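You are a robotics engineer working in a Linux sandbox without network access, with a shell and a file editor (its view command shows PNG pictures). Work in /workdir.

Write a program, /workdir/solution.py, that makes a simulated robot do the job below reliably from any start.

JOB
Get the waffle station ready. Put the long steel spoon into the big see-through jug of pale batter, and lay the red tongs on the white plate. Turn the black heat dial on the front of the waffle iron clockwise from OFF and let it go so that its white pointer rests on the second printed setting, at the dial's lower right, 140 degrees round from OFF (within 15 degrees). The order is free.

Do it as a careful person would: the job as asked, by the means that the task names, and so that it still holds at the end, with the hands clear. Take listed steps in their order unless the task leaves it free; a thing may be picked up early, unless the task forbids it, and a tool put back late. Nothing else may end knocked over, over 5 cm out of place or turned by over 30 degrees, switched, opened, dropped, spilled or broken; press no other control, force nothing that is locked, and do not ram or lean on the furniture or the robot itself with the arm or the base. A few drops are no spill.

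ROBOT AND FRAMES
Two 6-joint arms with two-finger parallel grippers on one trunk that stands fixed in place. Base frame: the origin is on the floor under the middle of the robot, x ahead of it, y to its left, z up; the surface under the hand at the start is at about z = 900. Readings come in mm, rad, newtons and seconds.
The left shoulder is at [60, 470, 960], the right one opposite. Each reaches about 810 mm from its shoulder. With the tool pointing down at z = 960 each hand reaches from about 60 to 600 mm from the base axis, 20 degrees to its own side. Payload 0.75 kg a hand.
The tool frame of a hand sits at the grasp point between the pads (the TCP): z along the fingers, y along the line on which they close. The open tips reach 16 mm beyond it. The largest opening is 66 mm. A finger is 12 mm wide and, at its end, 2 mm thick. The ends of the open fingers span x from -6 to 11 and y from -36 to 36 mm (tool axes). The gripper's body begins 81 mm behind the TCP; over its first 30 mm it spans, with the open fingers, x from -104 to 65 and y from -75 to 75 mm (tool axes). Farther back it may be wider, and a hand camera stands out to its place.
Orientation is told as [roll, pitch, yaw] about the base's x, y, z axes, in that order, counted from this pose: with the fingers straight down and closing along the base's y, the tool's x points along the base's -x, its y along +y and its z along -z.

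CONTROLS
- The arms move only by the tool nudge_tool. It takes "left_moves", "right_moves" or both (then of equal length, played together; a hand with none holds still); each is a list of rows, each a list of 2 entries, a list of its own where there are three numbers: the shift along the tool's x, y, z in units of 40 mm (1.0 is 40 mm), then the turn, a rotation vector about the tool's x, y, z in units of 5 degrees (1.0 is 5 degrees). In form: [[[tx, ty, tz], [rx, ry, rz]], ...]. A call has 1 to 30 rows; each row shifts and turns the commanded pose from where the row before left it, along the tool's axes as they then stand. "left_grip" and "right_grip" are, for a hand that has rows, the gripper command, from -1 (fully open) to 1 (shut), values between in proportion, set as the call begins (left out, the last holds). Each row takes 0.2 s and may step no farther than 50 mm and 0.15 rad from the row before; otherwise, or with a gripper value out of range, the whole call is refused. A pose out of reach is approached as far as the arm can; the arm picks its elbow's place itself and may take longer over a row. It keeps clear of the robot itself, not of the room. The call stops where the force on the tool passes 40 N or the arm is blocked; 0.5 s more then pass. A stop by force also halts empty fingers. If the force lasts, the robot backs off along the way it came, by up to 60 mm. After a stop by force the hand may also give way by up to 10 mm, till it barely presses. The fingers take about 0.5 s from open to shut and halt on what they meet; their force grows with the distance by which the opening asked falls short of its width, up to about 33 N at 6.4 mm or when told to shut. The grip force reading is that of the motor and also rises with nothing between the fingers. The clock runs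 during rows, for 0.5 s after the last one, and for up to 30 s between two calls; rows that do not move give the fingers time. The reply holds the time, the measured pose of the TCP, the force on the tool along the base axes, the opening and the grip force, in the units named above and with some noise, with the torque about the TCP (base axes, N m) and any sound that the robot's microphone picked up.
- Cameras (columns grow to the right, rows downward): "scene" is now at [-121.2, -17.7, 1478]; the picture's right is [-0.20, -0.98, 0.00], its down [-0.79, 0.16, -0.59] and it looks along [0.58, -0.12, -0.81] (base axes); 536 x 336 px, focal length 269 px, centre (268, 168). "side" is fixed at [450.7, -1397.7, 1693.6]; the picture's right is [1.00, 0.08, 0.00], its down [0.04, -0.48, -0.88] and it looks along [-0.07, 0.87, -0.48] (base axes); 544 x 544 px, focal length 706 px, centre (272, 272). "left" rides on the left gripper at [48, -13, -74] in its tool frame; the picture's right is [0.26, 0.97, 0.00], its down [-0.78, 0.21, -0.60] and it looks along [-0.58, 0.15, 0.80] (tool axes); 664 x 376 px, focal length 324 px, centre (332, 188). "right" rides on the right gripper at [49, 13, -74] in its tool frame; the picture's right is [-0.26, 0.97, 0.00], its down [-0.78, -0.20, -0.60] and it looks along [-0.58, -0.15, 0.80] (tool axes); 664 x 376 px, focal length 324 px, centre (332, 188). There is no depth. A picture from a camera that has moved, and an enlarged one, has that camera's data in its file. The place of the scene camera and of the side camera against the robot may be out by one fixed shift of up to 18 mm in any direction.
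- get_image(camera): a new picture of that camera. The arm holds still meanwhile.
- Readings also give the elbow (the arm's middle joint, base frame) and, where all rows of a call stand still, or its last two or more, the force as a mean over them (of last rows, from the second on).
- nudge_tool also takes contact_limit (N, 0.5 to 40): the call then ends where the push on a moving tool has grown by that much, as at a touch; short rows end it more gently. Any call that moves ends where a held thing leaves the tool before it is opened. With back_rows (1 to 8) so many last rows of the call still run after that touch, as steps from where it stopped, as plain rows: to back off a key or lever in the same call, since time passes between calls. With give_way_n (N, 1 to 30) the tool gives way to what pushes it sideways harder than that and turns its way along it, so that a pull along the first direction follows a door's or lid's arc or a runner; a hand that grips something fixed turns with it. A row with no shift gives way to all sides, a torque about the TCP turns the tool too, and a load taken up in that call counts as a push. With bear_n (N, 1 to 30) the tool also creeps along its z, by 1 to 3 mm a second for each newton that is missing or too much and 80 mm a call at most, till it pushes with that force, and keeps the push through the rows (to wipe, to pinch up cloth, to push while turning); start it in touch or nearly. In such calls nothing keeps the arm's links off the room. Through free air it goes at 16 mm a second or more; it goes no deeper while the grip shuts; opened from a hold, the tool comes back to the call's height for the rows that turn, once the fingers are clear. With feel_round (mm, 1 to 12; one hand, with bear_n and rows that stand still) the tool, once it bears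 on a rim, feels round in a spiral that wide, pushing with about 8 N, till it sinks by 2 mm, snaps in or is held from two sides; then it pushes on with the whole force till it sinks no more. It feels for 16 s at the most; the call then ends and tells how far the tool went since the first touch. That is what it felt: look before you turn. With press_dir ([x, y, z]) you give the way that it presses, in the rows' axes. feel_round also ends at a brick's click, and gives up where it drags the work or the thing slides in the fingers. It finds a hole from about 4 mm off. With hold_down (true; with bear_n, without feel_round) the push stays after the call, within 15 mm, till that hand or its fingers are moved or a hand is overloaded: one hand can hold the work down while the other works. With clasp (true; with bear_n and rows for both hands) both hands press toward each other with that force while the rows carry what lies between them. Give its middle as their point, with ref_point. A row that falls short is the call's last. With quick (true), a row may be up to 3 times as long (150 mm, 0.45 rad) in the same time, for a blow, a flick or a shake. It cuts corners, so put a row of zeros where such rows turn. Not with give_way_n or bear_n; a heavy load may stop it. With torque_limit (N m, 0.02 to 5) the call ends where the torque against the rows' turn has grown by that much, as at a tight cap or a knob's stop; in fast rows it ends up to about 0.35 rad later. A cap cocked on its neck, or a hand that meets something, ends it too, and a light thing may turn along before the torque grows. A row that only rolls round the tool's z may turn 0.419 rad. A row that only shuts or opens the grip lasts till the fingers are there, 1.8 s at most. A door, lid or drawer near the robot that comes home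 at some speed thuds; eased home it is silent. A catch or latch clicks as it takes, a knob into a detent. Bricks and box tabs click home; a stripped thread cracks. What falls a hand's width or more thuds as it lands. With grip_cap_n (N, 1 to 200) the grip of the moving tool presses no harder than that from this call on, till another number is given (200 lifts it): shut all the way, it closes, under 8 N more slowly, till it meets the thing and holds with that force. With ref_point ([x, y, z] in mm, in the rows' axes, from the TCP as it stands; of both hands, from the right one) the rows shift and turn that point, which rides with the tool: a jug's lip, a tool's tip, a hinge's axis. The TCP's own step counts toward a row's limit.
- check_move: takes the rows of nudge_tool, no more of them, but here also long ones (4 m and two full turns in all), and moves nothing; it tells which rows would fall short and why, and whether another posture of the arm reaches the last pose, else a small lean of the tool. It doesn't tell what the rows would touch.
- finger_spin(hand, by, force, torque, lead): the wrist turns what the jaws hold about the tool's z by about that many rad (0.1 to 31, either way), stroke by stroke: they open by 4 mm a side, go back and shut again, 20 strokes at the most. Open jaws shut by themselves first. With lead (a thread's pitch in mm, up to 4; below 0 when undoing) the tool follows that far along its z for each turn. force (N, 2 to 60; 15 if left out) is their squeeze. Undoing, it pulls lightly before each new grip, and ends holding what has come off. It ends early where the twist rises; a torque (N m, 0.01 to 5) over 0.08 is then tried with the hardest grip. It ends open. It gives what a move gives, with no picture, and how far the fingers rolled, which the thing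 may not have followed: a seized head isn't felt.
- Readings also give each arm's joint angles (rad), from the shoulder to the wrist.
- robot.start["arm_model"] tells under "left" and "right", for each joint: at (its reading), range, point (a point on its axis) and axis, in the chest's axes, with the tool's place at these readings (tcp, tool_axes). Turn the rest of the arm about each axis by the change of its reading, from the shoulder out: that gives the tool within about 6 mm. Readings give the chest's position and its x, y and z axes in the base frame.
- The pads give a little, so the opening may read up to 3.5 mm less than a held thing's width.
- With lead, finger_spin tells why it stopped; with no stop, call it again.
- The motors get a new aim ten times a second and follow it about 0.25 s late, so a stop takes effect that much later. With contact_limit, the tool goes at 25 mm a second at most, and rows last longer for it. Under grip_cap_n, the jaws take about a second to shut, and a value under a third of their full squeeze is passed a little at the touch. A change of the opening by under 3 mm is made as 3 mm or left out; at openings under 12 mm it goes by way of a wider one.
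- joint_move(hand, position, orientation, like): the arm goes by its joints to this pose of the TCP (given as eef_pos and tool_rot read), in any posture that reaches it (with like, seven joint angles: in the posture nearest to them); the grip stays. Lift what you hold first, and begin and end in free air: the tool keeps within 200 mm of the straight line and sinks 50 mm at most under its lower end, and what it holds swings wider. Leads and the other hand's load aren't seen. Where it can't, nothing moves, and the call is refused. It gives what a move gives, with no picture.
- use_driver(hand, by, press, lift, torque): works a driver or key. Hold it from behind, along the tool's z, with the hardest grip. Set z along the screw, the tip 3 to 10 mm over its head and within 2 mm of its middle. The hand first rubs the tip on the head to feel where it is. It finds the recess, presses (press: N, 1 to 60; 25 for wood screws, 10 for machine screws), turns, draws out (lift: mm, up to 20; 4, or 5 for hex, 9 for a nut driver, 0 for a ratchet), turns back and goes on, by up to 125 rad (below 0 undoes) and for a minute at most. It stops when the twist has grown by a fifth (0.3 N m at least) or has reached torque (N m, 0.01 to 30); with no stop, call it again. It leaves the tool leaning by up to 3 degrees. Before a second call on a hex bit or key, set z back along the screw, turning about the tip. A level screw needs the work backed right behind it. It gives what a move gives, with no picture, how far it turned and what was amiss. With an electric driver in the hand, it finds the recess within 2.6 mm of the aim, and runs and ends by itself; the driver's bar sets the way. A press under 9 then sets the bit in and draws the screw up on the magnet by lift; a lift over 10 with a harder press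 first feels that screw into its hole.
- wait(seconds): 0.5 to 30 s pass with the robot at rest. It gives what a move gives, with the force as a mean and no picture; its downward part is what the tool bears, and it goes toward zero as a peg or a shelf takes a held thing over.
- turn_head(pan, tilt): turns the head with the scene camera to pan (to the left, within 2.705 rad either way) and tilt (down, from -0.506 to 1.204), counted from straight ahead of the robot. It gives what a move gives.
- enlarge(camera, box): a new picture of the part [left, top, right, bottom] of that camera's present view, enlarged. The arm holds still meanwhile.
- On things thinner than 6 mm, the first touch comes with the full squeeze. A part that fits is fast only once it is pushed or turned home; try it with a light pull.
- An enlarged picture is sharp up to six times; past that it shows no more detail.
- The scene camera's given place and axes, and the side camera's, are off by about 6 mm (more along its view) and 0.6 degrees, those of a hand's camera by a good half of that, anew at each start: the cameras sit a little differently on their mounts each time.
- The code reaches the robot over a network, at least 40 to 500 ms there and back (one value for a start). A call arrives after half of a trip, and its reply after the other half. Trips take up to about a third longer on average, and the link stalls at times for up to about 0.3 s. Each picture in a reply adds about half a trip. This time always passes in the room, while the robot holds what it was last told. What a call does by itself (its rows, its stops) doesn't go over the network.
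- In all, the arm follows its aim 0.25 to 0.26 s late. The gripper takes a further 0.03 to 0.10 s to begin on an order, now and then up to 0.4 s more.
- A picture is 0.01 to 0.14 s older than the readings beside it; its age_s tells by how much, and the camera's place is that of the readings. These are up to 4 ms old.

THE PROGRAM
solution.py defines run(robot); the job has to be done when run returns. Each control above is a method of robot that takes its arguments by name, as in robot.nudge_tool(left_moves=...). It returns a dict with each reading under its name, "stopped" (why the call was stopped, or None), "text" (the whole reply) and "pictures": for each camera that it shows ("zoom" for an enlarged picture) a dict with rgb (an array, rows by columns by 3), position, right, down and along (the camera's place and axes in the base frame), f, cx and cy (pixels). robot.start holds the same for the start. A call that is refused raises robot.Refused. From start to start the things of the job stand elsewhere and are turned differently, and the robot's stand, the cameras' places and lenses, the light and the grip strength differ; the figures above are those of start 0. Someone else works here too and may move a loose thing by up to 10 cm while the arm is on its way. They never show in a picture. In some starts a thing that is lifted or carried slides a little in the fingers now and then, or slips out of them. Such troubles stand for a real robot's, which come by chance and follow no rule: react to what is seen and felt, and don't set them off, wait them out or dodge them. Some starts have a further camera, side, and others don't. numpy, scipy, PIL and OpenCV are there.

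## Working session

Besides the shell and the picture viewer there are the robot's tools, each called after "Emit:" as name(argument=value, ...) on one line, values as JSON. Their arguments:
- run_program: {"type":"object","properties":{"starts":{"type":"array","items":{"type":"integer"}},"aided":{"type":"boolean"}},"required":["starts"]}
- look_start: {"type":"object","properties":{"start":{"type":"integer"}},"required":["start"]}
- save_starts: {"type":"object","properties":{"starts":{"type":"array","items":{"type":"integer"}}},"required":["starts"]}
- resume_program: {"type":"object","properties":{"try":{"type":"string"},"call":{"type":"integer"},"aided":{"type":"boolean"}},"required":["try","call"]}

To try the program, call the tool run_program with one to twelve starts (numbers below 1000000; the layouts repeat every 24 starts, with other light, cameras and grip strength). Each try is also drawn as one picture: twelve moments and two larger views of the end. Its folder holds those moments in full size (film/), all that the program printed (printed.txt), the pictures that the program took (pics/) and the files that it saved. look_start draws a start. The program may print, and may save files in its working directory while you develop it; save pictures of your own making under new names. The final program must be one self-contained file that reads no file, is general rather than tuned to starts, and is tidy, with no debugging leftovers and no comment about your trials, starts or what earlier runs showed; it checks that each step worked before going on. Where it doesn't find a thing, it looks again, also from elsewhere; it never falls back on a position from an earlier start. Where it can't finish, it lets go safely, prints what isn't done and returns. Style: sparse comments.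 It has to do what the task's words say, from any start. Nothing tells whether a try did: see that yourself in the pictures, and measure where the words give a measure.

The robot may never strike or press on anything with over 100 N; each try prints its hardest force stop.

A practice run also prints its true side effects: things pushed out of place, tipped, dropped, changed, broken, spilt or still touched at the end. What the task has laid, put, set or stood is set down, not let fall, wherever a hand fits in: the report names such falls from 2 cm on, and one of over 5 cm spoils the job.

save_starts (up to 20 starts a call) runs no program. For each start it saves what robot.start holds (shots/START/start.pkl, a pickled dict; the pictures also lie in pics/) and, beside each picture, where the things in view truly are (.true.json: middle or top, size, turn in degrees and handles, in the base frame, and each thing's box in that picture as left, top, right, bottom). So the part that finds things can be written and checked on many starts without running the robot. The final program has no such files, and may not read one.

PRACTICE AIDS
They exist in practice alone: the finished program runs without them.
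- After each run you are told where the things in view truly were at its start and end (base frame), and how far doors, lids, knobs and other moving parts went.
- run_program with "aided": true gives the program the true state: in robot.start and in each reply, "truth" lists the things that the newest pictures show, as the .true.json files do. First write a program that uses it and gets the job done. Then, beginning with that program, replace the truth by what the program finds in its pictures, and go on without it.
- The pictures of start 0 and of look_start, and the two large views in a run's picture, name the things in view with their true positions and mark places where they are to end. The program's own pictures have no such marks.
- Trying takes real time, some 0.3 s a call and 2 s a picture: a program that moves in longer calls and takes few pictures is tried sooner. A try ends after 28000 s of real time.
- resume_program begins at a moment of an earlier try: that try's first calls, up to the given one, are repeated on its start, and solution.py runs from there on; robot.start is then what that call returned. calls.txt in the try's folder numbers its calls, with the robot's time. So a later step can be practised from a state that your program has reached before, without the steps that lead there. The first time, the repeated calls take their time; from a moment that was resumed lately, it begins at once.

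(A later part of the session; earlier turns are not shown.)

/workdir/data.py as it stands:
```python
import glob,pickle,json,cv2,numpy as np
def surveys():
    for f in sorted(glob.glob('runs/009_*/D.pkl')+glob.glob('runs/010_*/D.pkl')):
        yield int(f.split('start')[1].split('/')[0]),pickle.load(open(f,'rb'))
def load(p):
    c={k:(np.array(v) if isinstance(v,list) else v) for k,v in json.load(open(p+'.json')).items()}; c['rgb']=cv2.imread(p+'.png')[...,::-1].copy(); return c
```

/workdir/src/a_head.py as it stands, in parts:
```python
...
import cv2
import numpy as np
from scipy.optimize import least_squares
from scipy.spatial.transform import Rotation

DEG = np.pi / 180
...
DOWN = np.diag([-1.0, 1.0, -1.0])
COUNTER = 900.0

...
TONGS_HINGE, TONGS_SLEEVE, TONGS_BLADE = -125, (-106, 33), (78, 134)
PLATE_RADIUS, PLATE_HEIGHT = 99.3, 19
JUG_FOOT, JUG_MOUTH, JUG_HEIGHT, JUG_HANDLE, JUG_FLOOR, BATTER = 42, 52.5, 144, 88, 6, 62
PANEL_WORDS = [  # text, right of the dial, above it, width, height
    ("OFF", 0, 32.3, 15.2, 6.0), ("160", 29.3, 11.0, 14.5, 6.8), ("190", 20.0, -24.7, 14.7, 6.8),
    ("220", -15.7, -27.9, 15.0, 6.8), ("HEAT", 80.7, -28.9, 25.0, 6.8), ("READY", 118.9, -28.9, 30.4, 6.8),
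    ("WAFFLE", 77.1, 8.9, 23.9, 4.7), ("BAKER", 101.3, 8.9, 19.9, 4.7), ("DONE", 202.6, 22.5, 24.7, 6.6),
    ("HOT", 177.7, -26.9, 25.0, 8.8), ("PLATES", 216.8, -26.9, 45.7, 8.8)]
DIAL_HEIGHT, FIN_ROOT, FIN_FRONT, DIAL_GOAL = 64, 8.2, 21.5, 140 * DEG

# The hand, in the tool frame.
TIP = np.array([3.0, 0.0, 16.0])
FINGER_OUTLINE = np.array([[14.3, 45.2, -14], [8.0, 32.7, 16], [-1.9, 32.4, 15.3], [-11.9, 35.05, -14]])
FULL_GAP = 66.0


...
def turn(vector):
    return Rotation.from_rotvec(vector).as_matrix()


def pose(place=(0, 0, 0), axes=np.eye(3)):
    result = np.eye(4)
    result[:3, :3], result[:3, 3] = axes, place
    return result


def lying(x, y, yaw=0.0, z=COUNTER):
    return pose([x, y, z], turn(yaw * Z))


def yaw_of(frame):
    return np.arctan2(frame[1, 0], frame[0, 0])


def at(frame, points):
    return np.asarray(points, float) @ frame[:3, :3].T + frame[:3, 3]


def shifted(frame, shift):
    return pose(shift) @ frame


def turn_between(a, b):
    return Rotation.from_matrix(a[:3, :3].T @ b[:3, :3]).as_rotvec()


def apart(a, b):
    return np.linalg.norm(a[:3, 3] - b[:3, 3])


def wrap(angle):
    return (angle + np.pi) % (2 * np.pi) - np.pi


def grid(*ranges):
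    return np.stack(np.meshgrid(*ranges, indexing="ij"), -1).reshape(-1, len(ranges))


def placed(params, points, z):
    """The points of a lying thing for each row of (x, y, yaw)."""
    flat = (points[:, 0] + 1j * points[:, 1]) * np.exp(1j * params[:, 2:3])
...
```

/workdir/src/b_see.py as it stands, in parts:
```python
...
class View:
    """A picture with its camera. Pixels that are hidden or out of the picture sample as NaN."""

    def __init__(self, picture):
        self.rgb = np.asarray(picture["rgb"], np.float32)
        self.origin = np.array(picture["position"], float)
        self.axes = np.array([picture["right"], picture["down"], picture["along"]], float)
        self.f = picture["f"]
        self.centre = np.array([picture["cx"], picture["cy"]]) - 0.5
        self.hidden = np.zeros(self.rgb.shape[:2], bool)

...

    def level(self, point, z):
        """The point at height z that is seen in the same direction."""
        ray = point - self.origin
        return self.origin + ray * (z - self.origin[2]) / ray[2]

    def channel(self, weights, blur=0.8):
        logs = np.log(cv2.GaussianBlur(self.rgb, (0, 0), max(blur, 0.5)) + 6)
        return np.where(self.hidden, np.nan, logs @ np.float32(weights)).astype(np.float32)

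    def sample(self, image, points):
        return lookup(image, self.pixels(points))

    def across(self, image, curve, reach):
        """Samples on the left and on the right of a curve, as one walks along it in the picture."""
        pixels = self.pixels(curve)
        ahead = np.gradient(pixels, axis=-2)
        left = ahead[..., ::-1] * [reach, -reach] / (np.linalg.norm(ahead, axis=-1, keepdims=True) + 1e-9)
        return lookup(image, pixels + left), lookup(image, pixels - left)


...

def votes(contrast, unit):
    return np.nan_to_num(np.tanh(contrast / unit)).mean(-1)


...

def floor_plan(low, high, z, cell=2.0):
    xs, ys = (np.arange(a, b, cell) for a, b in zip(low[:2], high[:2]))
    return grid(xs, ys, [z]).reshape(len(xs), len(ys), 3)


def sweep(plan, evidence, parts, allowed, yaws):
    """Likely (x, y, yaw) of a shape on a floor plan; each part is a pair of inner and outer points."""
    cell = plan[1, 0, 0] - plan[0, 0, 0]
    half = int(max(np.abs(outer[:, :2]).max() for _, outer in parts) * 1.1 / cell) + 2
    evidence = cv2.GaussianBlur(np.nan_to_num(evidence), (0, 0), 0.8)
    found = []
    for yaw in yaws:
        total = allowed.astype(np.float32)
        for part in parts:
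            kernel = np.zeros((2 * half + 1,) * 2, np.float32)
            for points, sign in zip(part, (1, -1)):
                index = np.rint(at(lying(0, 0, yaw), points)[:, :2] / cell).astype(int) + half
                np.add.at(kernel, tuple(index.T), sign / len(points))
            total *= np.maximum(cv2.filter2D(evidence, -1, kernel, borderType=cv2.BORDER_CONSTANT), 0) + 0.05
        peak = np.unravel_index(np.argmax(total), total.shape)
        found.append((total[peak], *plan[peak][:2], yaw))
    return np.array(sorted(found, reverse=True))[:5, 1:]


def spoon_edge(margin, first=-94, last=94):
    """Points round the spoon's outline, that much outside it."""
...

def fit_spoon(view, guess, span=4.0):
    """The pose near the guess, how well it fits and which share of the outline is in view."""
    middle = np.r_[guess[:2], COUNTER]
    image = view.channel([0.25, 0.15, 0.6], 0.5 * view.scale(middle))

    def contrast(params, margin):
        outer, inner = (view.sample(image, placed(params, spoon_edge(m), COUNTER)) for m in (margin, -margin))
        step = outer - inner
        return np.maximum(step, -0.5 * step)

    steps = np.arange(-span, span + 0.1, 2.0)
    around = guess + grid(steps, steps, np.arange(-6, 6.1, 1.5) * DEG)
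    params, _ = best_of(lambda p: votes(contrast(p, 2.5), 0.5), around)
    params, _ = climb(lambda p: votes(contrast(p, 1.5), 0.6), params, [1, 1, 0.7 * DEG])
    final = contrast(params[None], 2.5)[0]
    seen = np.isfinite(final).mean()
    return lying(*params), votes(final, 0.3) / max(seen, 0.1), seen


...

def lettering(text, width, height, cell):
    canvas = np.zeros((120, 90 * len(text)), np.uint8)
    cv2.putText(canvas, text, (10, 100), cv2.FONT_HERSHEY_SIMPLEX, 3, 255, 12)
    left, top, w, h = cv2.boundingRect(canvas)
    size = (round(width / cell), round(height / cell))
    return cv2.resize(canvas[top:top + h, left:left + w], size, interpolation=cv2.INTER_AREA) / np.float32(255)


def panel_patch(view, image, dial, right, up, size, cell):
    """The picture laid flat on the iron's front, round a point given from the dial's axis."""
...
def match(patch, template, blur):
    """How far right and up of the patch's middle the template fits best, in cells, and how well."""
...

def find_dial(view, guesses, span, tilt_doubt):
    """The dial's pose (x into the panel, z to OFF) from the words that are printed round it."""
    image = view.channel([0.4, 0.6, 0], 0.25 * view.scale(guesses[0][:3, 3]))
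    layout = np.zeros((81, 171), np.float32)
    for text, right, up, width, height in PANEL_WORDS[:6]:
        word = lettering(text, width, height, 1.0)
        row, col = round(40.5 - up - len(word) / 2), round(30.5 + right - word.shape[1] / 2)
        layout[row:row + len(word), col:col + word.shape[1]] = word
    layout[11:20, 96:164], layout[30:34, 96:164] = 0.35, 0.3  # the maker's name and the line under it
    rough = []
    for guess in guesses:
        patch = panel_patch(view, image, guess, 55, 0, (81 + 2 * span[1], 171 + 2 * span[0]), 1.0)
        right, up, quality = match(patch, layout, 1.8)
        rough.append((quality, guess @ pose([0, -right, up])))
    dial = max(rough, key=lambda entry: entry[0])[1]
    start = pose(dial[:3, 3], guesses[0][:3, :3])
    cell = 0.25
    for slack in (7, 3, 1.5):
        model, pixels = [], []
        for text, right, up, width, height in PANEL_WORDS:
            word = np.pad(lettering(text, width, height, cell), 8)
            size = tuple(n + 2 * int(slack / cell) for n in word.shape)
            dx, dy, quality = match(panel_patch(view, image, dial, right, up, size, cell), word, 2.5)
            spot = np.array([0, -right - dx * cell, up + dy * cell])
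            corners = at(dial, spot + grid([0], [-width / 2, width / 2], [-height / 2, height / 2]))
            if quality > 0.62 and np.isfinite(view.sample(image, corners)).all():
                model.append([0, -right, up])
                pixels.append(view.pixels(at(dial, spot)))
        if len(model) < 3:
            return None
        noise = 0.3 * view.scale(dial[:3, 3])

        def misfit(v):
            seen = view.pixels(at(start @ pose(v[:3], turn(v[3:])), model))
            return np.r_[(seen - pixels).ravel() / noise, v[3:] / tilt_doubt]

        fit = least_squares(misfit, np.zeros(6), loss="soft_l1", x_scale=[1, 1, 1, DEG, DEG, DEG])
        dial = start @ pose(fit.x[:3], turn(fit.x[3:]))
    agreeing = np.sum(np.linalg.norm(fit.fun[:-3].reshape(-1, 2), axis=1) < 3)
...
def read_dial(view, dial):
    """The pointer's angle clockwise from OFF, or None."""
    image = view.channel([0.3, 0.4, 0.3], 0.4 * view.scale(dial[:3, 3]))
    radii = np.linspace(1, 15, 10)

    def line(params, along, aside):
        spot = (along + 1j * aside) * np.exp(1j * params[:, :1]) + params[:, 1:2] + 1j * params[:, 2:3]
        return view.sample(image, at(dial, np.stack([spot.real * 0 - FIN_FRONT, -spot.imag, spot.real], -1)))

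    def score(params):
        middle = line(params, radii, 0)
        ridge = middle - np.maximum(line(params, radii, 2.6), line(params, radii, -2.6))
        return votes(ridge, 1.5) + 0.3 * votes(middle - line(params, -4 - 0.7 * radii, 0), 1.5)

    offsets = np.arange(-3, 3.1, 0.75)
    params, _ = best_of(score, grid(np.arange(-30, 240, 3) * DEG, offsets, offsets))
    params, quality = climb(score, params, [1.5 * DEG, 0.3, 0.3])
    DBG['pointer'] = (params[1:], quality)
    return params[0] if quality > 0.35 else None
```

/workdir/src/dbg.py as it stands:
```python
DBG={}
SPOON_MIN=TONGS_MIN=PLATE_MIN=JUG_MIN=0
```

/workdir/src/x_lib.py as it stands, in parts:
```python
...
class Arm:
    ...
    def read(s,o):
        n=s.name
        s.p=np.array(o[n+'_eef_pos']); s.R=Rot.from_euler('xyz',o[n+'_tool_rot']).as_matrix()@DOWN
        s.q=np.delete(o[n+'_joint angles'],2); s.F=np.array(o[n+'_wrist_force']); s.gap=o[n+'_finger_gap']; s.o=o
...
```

```bash
cd /workdir && python3 - <<'E'
import re
s=open('src/a_head.py').read()
s=s.replace('''FULL_GAP = 66.0
''','''HAND_BOXES = [((-25, -45, -81), (31, 45, -50)), ((-25, -75, -104), (25, 75, -81)),
              ((25, -30, -95), (65, 30, -72)), ((-108, -22, -140), (-25, 22, -95)),
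              ((-30, -30, -220), (30, 30, -104))]
FINGER_BOX = ((-6, -36, -20), (11, 36, 16))
FULL_GAP = 66.0

# The arm. Its joints are: swing, lean, elbow, forearm roll, wrist bend, hand roll.
SHOULDER = np.array([60.0, 470.0, 960.0])
UPPER_ARM, FOREARM, WRIST, FOREARM_RADIUS = 305.9, 300.0, 199.7, 35
JOINT_LOW = np.array([-2.95, -1.5, 0.15, -2.95, 0.15, -2.95])
JOINT_HIGH = np.array([2.95, 1.4, 2.6, 2.95, 2.18, 2.95])
JOINT_COMFORT = np.array([0.2, 0.2, 0.5, 0.2, 0.15, 0.15])
''')
s=s.replace('''# The hand, in the tool frame.''','''# What the arms keep clear of: boxes (low, high) and a radius by which their sides are rounded out.
SOLIDS = {
    "spoon": [((-95, -15, 0), (95, 15, 18), 5)],
    "tongs": [((-135, -30, 0), (135, 30, 30), 5)],
    "plate": [((0, 0, 0), (0, 0, PLATE_HEIGHT), PLATE_RADIUS)],
    "jug": [((0, 0, 0), (0, 0, JUG_HEIGHT), JUG_HANDLE)],
    "dial": [((0, -272, -64), (400, 50, 48), 0),  # the iron's body
             ((50, -210, 0), (400, 15, 216), 0),  # its lid
             ((-25, -165, 111), (60, -35, 171), 0),  # the lid's handle
             ((55, 570, -64), (400, 900, 450), 0),  # the blender
             ((150, -900, -64), (400, 900, 900), 0)]}  # what stands along the wall

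# The hand, in the tool frame.''')
s=s.replace("COUNTER = 900.0","COUNTER, COUNTER_EDGE = 900.0, 200.0")
i=s.index('def pose(')
s=s[:i]+'''def pose(place=(0, 0, 0), axes=np.eye(3)):
    """One pose, or a stack of them."""
    result = np.zeros(np.broadcast_shapes(np.shape(place)[:-1], np.shape(axes)[:-2]) + (4, 4))
    result[..., :3, :3], result[..., :3, 3], result[..., 3, 3] = axes, place, 1
    return result


def lying(x, y, yaw=0.0, z=COUNTER):
    return pose([x, y, z], turn(yaw * Z))


def at(frame, points):
    points = np.asarray(points, float)
    if points.ndim == 1:
        return frame[..., :3, :3] @ points + frame[..., :3, 3]
    return points @ np.swapaxes(frame[..., :3, :3], -1, -2) + frame[..., None, :3, 3]


def shifted(frame, shift):
    return pose(shift) @ frame


def turn_of(frame):
    return Rotation.from_matrix(frame[..., :3, :3]).as_rotvec()


def apart(a, b):
    return norm(a[:3, 3] - b[:3, 3])


def unit(vector):
    return vector / norm(vector, axis=-1, keepdims=True)


def grid(*ranges):
    return np.stack(np.meshgrid(*ranges, indexing="ij"), -1).reshape(-1, len(ranges))


def box_points(low, high):
    return grid(*(np.linspace(a, b, int((b - a) // 60) + 2) for a, b in zip(low, high)))


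def circle(centres, radius, height, angles):
    offsets = np.stack(np.broadcast_arrays(radius * np.cos(angles), radius * np.sin(angles), height), -1)
    return centres[:, None] + offsets


def distance(points, solids):
    nearest = np.full(points.shape[:-1], np.inf)
    for frame, low, high, radius in solids:
        local = at(inv(frame), points)
        beyond = np.maximum(np.maximum(low - local, local - high), 0)
        aside = np.maximum(np.hypot(beyond[..., 0], beyond[..., 1]) - radius, 0)
        nearest = np.minimum(nearest, np.hypot(aside, beyond[..., 2]))
    return nearest


def best_of(score, options):
    values = np.concatenate([score(options[i:i + 2000]) for i in range(0, len(options), 2000)])
    return options[np.argmax(values)], values.max()


def climb(score, start, steps, rounds=3):
    """Pattern search with shrinking steps."""
    pattern = grid(*[np.array([0, -1, 1, -2, 2]) * step for step in steps])
    for k in range(rounds):
        start, value = best_of(score, start + pattern * 0.5 ** k)
    return start, value


def adjust(score, frame, shifts, turns=(), rounds=3):
    """The best pose near a given one, searched in steps of these shifts and turns (base axes)."""
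    steps = np.array([np.r_[shift, 0, 0, 0] for shift in shifts] + [np.r_[0, 0, 0, spin] for spin in turns])

    def moved(amounts):
        twist = amounts @ steps
        return pose(frame[:3, 3] + twist[..., :3], turn(twist[..., 3:]) @ frame[:3, :3])

    return moved(climb(lambda p: score(moved(p)), np.zeros(len(steps)), np.ones(len(steps)), rounds)[0])


'''
s=s.replace("import numpy as np\n","import numpy as np\nfrom numpy.linalg import inv, norm\n")
open('src/a_head.py','w').write(s)

s=open('src/b_see.py').read()
s=s.replace('np.linalg.norm','norm').replace('def votes(contrast, unit):\n    return np.nan_to_num(np.tanh(contrast / unit))','def votes(contrast, clear):\n    return np.nan_to_num(np.tanh(contrast / clear))')
s=s.replace('''    def level(self, point, z):
        """The point at height z that is seen in the same direction."""
        ray = point - self.origin
        return self.origin + ray * (z - self.origin[2]) / ray[2]
''','''    def ray(self, point):
        return unit(point - self.origin)

    def level(self, frame, z, middle):
        """The pose slid to height z along the line of sight to its middle, which is that far above it."""
        ray = self.ray(frame[:3, 3] + middle * Z)
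        return shifted(frame, ray * (z - frame[2, 3]) / ray[2])
''')
a=s.index('def fit_spoon'); b=s.index('def lettering')
s=s[:a]+'''def spoon_contrast(view, near):
    """A function that gives the contrast along the outline of a spoon at each of some poses."""
    image = view.channel([0.25, 0.15, 0.6], 0.5 * view.scale(near))

    def contrast(frames, margin):
        outer, inner = (view.sample(image, at(frames, spoon_edge(m))) for m in (margin, -margin))
        return np.maximum(outer - inner, 0.5 * (inner - outer))

    return contrast


def fit_spoon(view, frame):
    """The spoon's pose near a guess, how well it fits and which share of the outline is in view."""
    contrast = spoon_contrast(view, frame[:3, 3])
    ray = view.ray(frame[:3, 3])
    frame = adjust(lambda f: votes(contrast(f, 3), 0.5), frame, [3 * X, 3 * Y, 9 * ray], [2.5 * DEG * Z], 2)
    frame = adjust(lambda f: votes(contrast(f, 1.5), 0.6), frame, [X, Y, 4 * ray], [0.7 * DEG * Z])
    final = contrast(frame, 2.5)
    seen = np.isfinite(final).mean()
    return frame, votes(final, 0.3) / max(seen, 0.1), seen


def find_spoon(view, middle, span):
    plan = floor_plan(middle + 9 * Z, span + 110)
    tone = view.sample(view.channel([0.25, 0.15, 0.6], 0.8 * view.scale(middle)), plan)
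    if np.isfinite(tone).sum() < 2000:
        return None, 0
    filled = np.uint8(np.nan_to_num(tone, nan=np.nanmedian(tone)) * 45)
    darker = cv2.medianBlur(filled, 41) / np.float32(45) - tone
    evidence = np.clip(np.maximum(darker, -0.7 * darker) / 0.4, 0, 1) * (1 - view.sample(redness(view), plan))
    parts = [(spoon_edge(-3, -84, 28), spoon_edge(6, -84, 28)), (spoon_edge(-4, 36), spoon_edge(6, 36))]
    fits = [fit_spoon(view, guess) for guess in sweep(plan, evidence, parts, middle, span)]
    return max(((frame, fit * min(1, seen / 0.7)) for frame, fit, seen in fits), key=lambda found: found[1])


def redness(view, blur=0.8):
    excess = view.channel([1, -1.4, 0.4], 0.7)
    red = np.clip((excess - 0.35) / 0.25, 0, 1)
    spread = cv2.GaussianBlur(np.nan_to_num(red), (0, 0), max(blur, 0.5))
    return np.where(view.hidden, np.nan, spread).astype(np.float32)


def tongs_arms(along, outward=0.0):
    side = np.stack([along, 3.5 + (along - TONGS_HINGE) * 0.118 + outward, along * 0 + 15], -1)
    return np.vstack([side, side * [1, -1, 1]])


def fit_tongs(view, frame):
    """The tongs' pose near a guess, how well it fits and which share of the red parts is in view."""
    scale, ray = view.scale(frame[:3, 3]), view.ray(frame[:3, 3])
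    soft, sharp = redness(view, 4 * scale), redness(view, 1.2 * scale)
    ends, inward = np.r_[TONGS_SLEEVE, TONGS_BLADE], np.array([1, -1, 1, -1])
    red = tongs_arms(np.r_[np.linspace(*TONGS_SLEEVE, 14), np.linspace(*TONGS_BLADE, 6), ends + 3 * inward])
    bare = tongs_arms(np.r_[(ends - 5 * inward)[1:], (ends - 10 * inward)[1:]])

    def score(frames):
        hits, misses = (view.sample(soft, at(frames, points)) for points in (red, bare))
        return np.nan_to_num(hits, nan=0.4).sum(-1) - np.nan_to_num(misses, nan=0.1).sum(-1)

    frame = adjust(score, frame, [4 * X, 4 * Y, 8 * ray], [2.5 * DEG * Z], 4)
    final = view.sample(sharp, at(frame, red))
    seen = np.isfinite(final).mean()
    return frame, np.mean(final > 0.3) / max(seen, 0.1), seen


def find_tongs(view, middle, span):
    plan = floor_plan(middle + 15 * Z, span + 150)
    sleeve, blade = np.linspace(*TONGS_SLEEVE, 30), np.linspace(*TONGS_BLADE, 12)
    parts = [(tongs_arms(sleeve), tongs_arms(sleeve, 18)),
             (tongs_arms(blade), np.vstack([tongs_arms(blade, 22), tongs_arms(blade, -28)]))]
    evidence = view.sample(redness(view, 2 * view.scale(middle)), plan)
    if np.nansum(evidence) < 50:
        return None, 0
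    fits = [fit_tongs(view, guess) for guess in sweep(plan, evidence, parts, middle, span)]
    return max(((frame, fit * min(1, seen / 0.5)) for frame, fit, seen in fits), key=lambda found: found[1])


def find_plate(view, middle, span):
    image = view.channel([-0.3, 0, 1.3])
    angles = np.linspace(0, 2 * np.pi, 60, endpoint=False)

    def contrast(frames, margin):
        inner, outer = (view.sample(image, circle(frames[:, :3, 3], PLATE_RADIUS + m, PLATE_HEIGHT, angles))
                        for m in (-margin, margin))
        return inner - outer

    frame, _ = best_of(lambda f: votes(contrast(f, 8), 0.4), pose(floor_plan(middle, span, 6).reshape(-1, 3)))
    ray = view.ray(frame[:3, 3])
    frame = adjust(lambda f: votes(contrast(f, 5), 0.6), frame, [4 * X, 4 * Y, 10 * ray], rounds=1)
    frame = adjust(lambda f: votes(contrast(f, 2), 1.0), frame, [2 * X, 2 * Y, 8 * ray], rounds=4)
    final = contrast(frame[None], 4)[0]
    return frame, votes(final, 0.3) / max(np.isfinite(final).mean(), 0.3)


def find_jug(view, middle, span):
    """The jug by its rim, the batter's edges and, unless it is seen from above, its walls and foot."""
    scale = view.scale(middle + BATTER * Z)
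    blue, bright, yellow = (view.channel(w, 0.9 * scale) for w in ([0, 0.3, 0.7], [0.5, 0.5, 0], [0.5, 0.5, -1]))
    from_above = view.ray(middle)[2] < -0.93

    def ring(feet, height, angles, inset=0.0):
        return circle(feet, JUG_FOOT + (JUG_MOUTH - JUG_FOOT) * height / JUG_HEIGHT - inset, height, angles)

    def score(frames, reach):
        def step(image, curve, clear):
            inner, outer = view.across(image, curve, reach * scale)
            return votes(inner - outer, clear)

        feet = frames[:, :3, 3]
        toward = np.arctan2(view.origin[1] - feet[:, 1], view.origin[0] - feet[:, 0])[:, None]
        near = toward + np.linspace(-70, 70, 14) * DEG
        rim = ring(feet, JUG_HEIGHT, toward + np.arange(0, 360, 10) * DEG)
        inner, outer = view.across(blue, rim, 1.3 * reach * scale)
        total = 2 * votes(view.sample(blue, rim) - 0.5 * (inner + outer) - 0.25 * np.abs(inner - outer), 0.05)
        total += step(bright, ring(feet, BATTER, near + np.pi, 1.5), 0.08)
        if from_above:
            return (total + step(bright, ring(feet, BATTER, near, 1.5), 0.08)) / 4
        total += step(-yellow, ring(feet, BATTER, near, 1.5), 0.05) + step(bright, ring(feet, 4, near, 1), 0.1)
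        for side in (-1, 1):
            wall = ring(feet, np.linspace(0.45, 0.95, 10) * JUG_HEIGHT, toward + side * 87 * DEG)
            total += 0.5 * side * step(blue, wall, 0.08)
        return total / 6

    places = floor_plan(middle, span, 3).reshape(-1, 3)
    if from_above:
        places = np.vstack([places + rise * Z for rise in (-24, -8, 8, 24)])
    frame, _ = best_of(lambda f: score(f, 3), pose(places))
    frame = adjust(lambda f: score(f, 2.2), frame, [1.5 * X, 1.5 * Y, 8 * view.ray(frame[:3, 3])], rounds=4)
    return frame, score(frame[None], 2.2)[0]


'''+s[b:]
s=s.replace('''def floor_plan(low, high, z, cell=2.0):
    xs, ys = (np.arange(a, b, cell) for a, b in zip(low[:2], high[:2]))
    return grid(xs, ys, [z]).reshape(len(xs), len(ys), 3)
''','''def floor_plan(middle, span, cell=2.0):
    steps = np.arange(-span, span + 0.1, cell)
    return middle + grid(steps, steps, [0]).reshape(len(steps), len(steps), 3)
''')
s=s.replace('''def sweep(plan, evidence, parts, allowed, yaws):
    """Likely (x, y, yaw) of a shape on a floor plan; each part is a pair of inner and outer points."""
''','''def sweep(plan, evidence, parts, middle, span):
    """Likely poses of a shape on a floor plan; each part is a pair of inner and outer points."""
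    allowed = (np.abs(plan - middle)[..., :2] <= span).all(-1)
''').replace("    for yaw in yaws:\n        total = allowed","    for yaw in np.arange(0, 360, 4) * DEG:\n        total = allowed")
s=s.replace("    return np.array(sorted(found, reverse=True))[:5, 1:]","    return [lying(*entry[1:], middle[2]) for entry in sorted(found, reverse=True)[:5]]")
a=s.index('def find_dial'); b=s.index('    cell = 0.25\n')
s=s[:a]+'''def rough_dial(view, image, middle, span):
    layout = np.zeros((81, 171), np.float32)
    for text, right, up, width, height in PANEL_WORDS[:6]:
        word = lettering(text, width, height, 1.0)
        row, col = round(40.5 - up - len(word) / 2), round(30.5 + right - word.shape[1] / 2)
        layout[row:row + len(word), col:col + word.shape[1]] = word
    layout[11:20, 96:164], layout[30:34, 96:164] = 0.35, 0.3  # the maker's name and the line under it
    found = []
    for depth in np.arange(-span, span, 0.04 * norm(middle - view.origin)):
        guess = pose(middle + depth * X)
        patch = panel_patch(view, image, guess, 55, 0, (161, 171 + 2 * span), 1.0)
        right, up, quality = match(patch, layout, 1.8)
        found.append((quality, guess @ pose([0, -right, up])))
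    return max(found, key=lambda entry: entry[0])[1]


def find_dial(view, middle, span):
    """The dial's pose (x into the panel, z to OFF) from the words that are printed round it."""
    image = view.channel([0.4, 0.6, 0], 0.25 * view.scale(middle))
    dial = start = rough_dial(view, image, middle, span)
'''+s[b:]
s=s.replace('''        if len(model) < 3:
            return None
''','''        if len(model) < 3:
            return None, 0
''').replace('v[3:] / tilt_doubt','v[3:] / view.doubt')
s=s.replace('''    agreeing = np.sum(norm(fit.fun[:-3].reshape(-1, 2), axis=1) < 3)
    DBG['words'] = (model, fit.fun[:-3].reshape(-1, 2) * 0.3)
    return (dial, agreeing) if agreeing >= 4 else None
''','''    return dial, np.sum(norm(fit.fun[:-3].reshape(-1, 2), axis=1) < 3) / len(PANEL_WORDS)
''')
s=s.replace('''    def __init__(self, picture):
''','''    def __init__(self, picture, doubt=0.6 * DEG):
        self.doubt = doubt  # how far the camera's axes may be off
''')
s=s.replace("    DBG['pointer'] = (params[1:], quality)\n","    DBG('pointer', params[0] / DEG, params[1:], quality)\n")
s=s.rstrip()+'''


# For each thing: its finder, the least quality that counts, its height at rest and its middle above that.
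FINDERS = {
    "dial": (find_dial, 0.35, COUNTER + DIAL_HEIGHT, 0),
    "plate": (find_plate, 0.7, COUNTER, PLATE_HEIGHT),
    "jug": (find_jug, 0.4, COUNTER, 100),
    "tongs": (find_tongs, 0.78, COUNTER, 15),
    "spoon": (find_spoon, 0.72, COUNTER, 9)}


'''
open('src/b_see.py','w').write(s)
open('src/dbg.py','w').write('''np.set_printoptions(precision=1, suppress=True, linewidth=220)
QUIET=False
def DBG(*a):
    if not QUIET: print(*[(f'{x:.2f}' if isinstance(x,(float,np.floating)) else (f'{x[:3,3]}{turn_of(x)/DEG}' if getattr(x,'shape',0)==(4,4) else x)) for x in a])
''')
E
cat > t10.py <<'E'
import time,sys
for f in ['a_head','dbg','b_see']: exec(open(f'src/{f}.py').read())
from data import *
what=sys.argv[1]; QUIET=True
for i,D in surveys():
    T=D['truth']; t0=time.time(); s=f'{i}'
    name={'plate':'side plate','jug':'batter jug','dial':'waffle heat dial'}.get(what,what); fn,_,z,mid=FINDERS[what]
    t=T[name]; F=pose(t['pivot']) if what=='dial' else lying(*t['centre'][:2],t['yaw']*DEG)
    if what=='jug': F=F@pose([-16,0,0])
    if what=='tongs': F=F@pose([0,-16,0])
    if what in('jug','plate'): F=pose(F[:3,3])
    def show(v,m,sp):
        r=fn(v,np.array(m,float),sp)
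        if r[0] is None: return ' | -'
        e=inv(F)@v.level(r[0],z,mid)
        return f' | {r[1]:.2f}'+(f' ({e[0,3]:.0f} {e[1,3]:.0f} {turn_of(e)[2]/DEG:.0f} z{r[0][2,3]-z:.0f})' if norm(e[:3,3])<50 else ' X')
    for c,y in zip(D['tiles'],(380,0,-380)): s+=show(View(c),[450,y,z],230)
    s+=show(View(D['panel' if what=='dial' else name]),F[:3,3],50)
    print(s,round(time.time()-t0,1))
E
(python3 t10.py spoon > /tmp/a.txt 2>&1 & python3 t10.py dial > /tmp/b.txt 2>&1; wait); paste /tmp/a.txt /tmp/b.txt
```

```text
24 | 0.40 X | 0.98 (13 -13 1 z2) | 0.59 X | 0.98 (13 -13 1 z4) 4.2	24 | - | 0.91 (-12 -12 0 z-6) | - | 1.00 (-11 -12 0 z-7) 0.7
25 | 0.95 (16 -5 0 z-11) | 0.98 (11 -5 0 z12) | 0.47 X | 0.98 (11 -5 0 z13) 4.1	25 | - | 1.00 (9 8 0 z-1) | - | 1.00 (9 7 0 z-1) 0.7
26 | 0.89 (-3 2 -2 z11) | 0.65 X | 0.31 X | 0.90 (-9 2 0 z-19) 4.2	26 | - | - | - | 1.00 (-10 -4 -0 z-11) 0.7
27 | 0.97 (-4 8 -0 z10) | 0.58 X | 0.48 X | 0.97 (-5 9 0 z4) 4.1	27 | - | 0.45 (-9 -6 -0 z-8) | - | 1.00 (-10 -5 -0 z-6) 0.7
28 | 0.97 (-10 -2 -0 z-4) | 0.86 (-6 -1 -0 z-15) | 0.55 X | 0.97 (-12 -2 -0 z7) 4.1	28 | - | 0.91 (-14 3 0 z-3) | - | 1.00 (-14 3 0 z-5) 0.7
29 | 0.85 (-4 -7 -0 z12) | 0.86 (-4 -7 -1 z12) | 0.56 X | 0.85 (-4 -7 -1 z12) 4.0	29 | - | 0.64 (5 1 -1 z5) | - | 1.00 (5 1 -1 z6) 1.0
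30 | 0.93 (9 2 -0 z10) | 0.55 X | 0.61 X | 0.93 (9 2 -0 z10) 4.1	30 | - | 0.64 (-6 -6 -0 z4) | - | 0.91 (-6 -5 0 z6) 0.7
31 | 0.98 (-15 2 1 z-1) | 0.60 X | 0.49 X | 0.95 (-14 2 2 z4) 4.1	31 | - | 0.73 (0 -7 1 z-2) | - | 1.00 (0 -7 1 z-3) 0.7
32 | 0.98 (12 12 -0 z7) | 0.65 X | 0.43 X | 0.98 (12 12 -0 z7) 4.0	32 | - | 0.64 (-10 11 -0 z0) | - | 1.00 (-11 11 0 z-0) 0.7
33 | 0.99 (10 -2 1 z8) | 0.59 X | 0.38 X | 0.97 (10 -2 1 z14) 4.0	33 | - | 0.73 (8 11 0 z-3) | - | 1.00 (9 11 1 z-2) 0.7
34 | 0.98 (3 7 0 z9) | 0.65 X | 0.46 X | 0.99 (3 7 0 z9) 4.0	34 | - | 0.73 (7 -9 0 z6) | - | 1.00 (7 -9 0 z5) 0.7
35 | 0.93 (2 -5 -1 z8) | 0.64 X | 0.32 X | 0.94 (2 -5 -1 z15) 4.1	35 | - | 0.73 (-8 -10 -0 z-2) | - | 1.00 (-8 -10 -0 z-2) 0.7
36 | 0.93 (-10 -13 -0 z16) | 0.94 (-10 -13 -0 z15) | 0.47 X | 0.88 (-10 -13 -0 z17) 4.1	36 | - | 0.82 (15 13 1 z8) | - | 1.00 (15 14 1 z7) 0.7
37 | 0.99 (-3 6 0 z9) | 0.99 (-3 6 0 z7) | 0.47 X | 0.97 (-3 6 1 z10) 4.1	37 | - | 0.55 (-6 3 0 z-2) | - | 0.91 (-6 3 0 z-2) 0.8
38 | 0.89 (1 3 -1 z5) | 0.91 (0 3 -1 z3) | 0.53 X | 0.90 (1 3 -1 z2) 4.0	38 | - | 0.91 (-4 -6 -0 z-1) | - | 1.00 (-4 -6 -0 z-2) 0.7
39 | 0.81 (20 -4 -0 z-1) | 0.58 X | 0.39 X | 0.81 (20 -4 -1 z-4) 4.1	39 | - | 0.73 (-17 9 1 z-3) | - | 1.00 (-17 9 0 z-4) 0.6
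40 | 0.98 (2 -8 0 z8) | 0.62 X | 0.45 X | 0.98 (2 -8 0 z9) 4.1	40 | - | 0.73 (5 9 0 z-2) | - | 1.00 (5 9 0 z-3) 0.8
41 | 0.97 (-7 7 -0 z5) | 0.98 (-7 7 -0 z5) | 0.69 X | 0.97 (-7 7 -0 z6) 4.5	41 | - | 0.82 (-8 9 -0 z-5) | - | 0.91 (-9 9 0 z-5) 0.8
42 | 0.99 (-7 4 1 z18) | 0.68 X | 0.65 X | 0.99 (-8 4 0 z20) 4.1	42 | - | 0.82 (-2 -8 1 z5) | - | 1.00 (-2 -8 0 z3) 0.7
43 | 0.97 (15 -9 -0 z32) | 0.98 (18 -9 -0 z7) | 0.56 X | 0.98 (18 -9 -0 z5) 4.5	43 | - | 0.82 (2 19 0 z-9) | - | 1.00 (2 19 -0 z-11) 0.7
44 | 0.97 (4 9 1 z15) | 0.98 (4 9 1 z14) | 0.80 X | 0.97 (4 9 1 z15) 4.2	44 | - | 1.00 (6 10 0 z3) | - | 1.00 (6 10 0 z2) 0.8
45 | 0.99 (-3 -1 1 z2) | 0.97 (-2 -1 1 z-1) | 0.57 X | 0.99 (-2 -1 1 z7) 4.2	45 | - | 0.73 (-5 2 0 z-5) | - | 1.00 (-5 2 0 z-7) 0.7
46 | 0.98 (14 27 0 z22) | 0.61 X | 0.34 X | 0.99 (14 27 0 z24) 3.9	46 | - | 0.91 (22 18 0 z19) | - | 1.00 (22 17 -0 z18) 0.7
47 | 0.98 (-5 4 1 z8) | 0.61 X | 0.55 X | 0.98 (-5 4 1 z7) 3.7	47 | - | 0.82 (7 1 0 z-1) | - | 1.00 (6 1 0 z-2) 0.7
```

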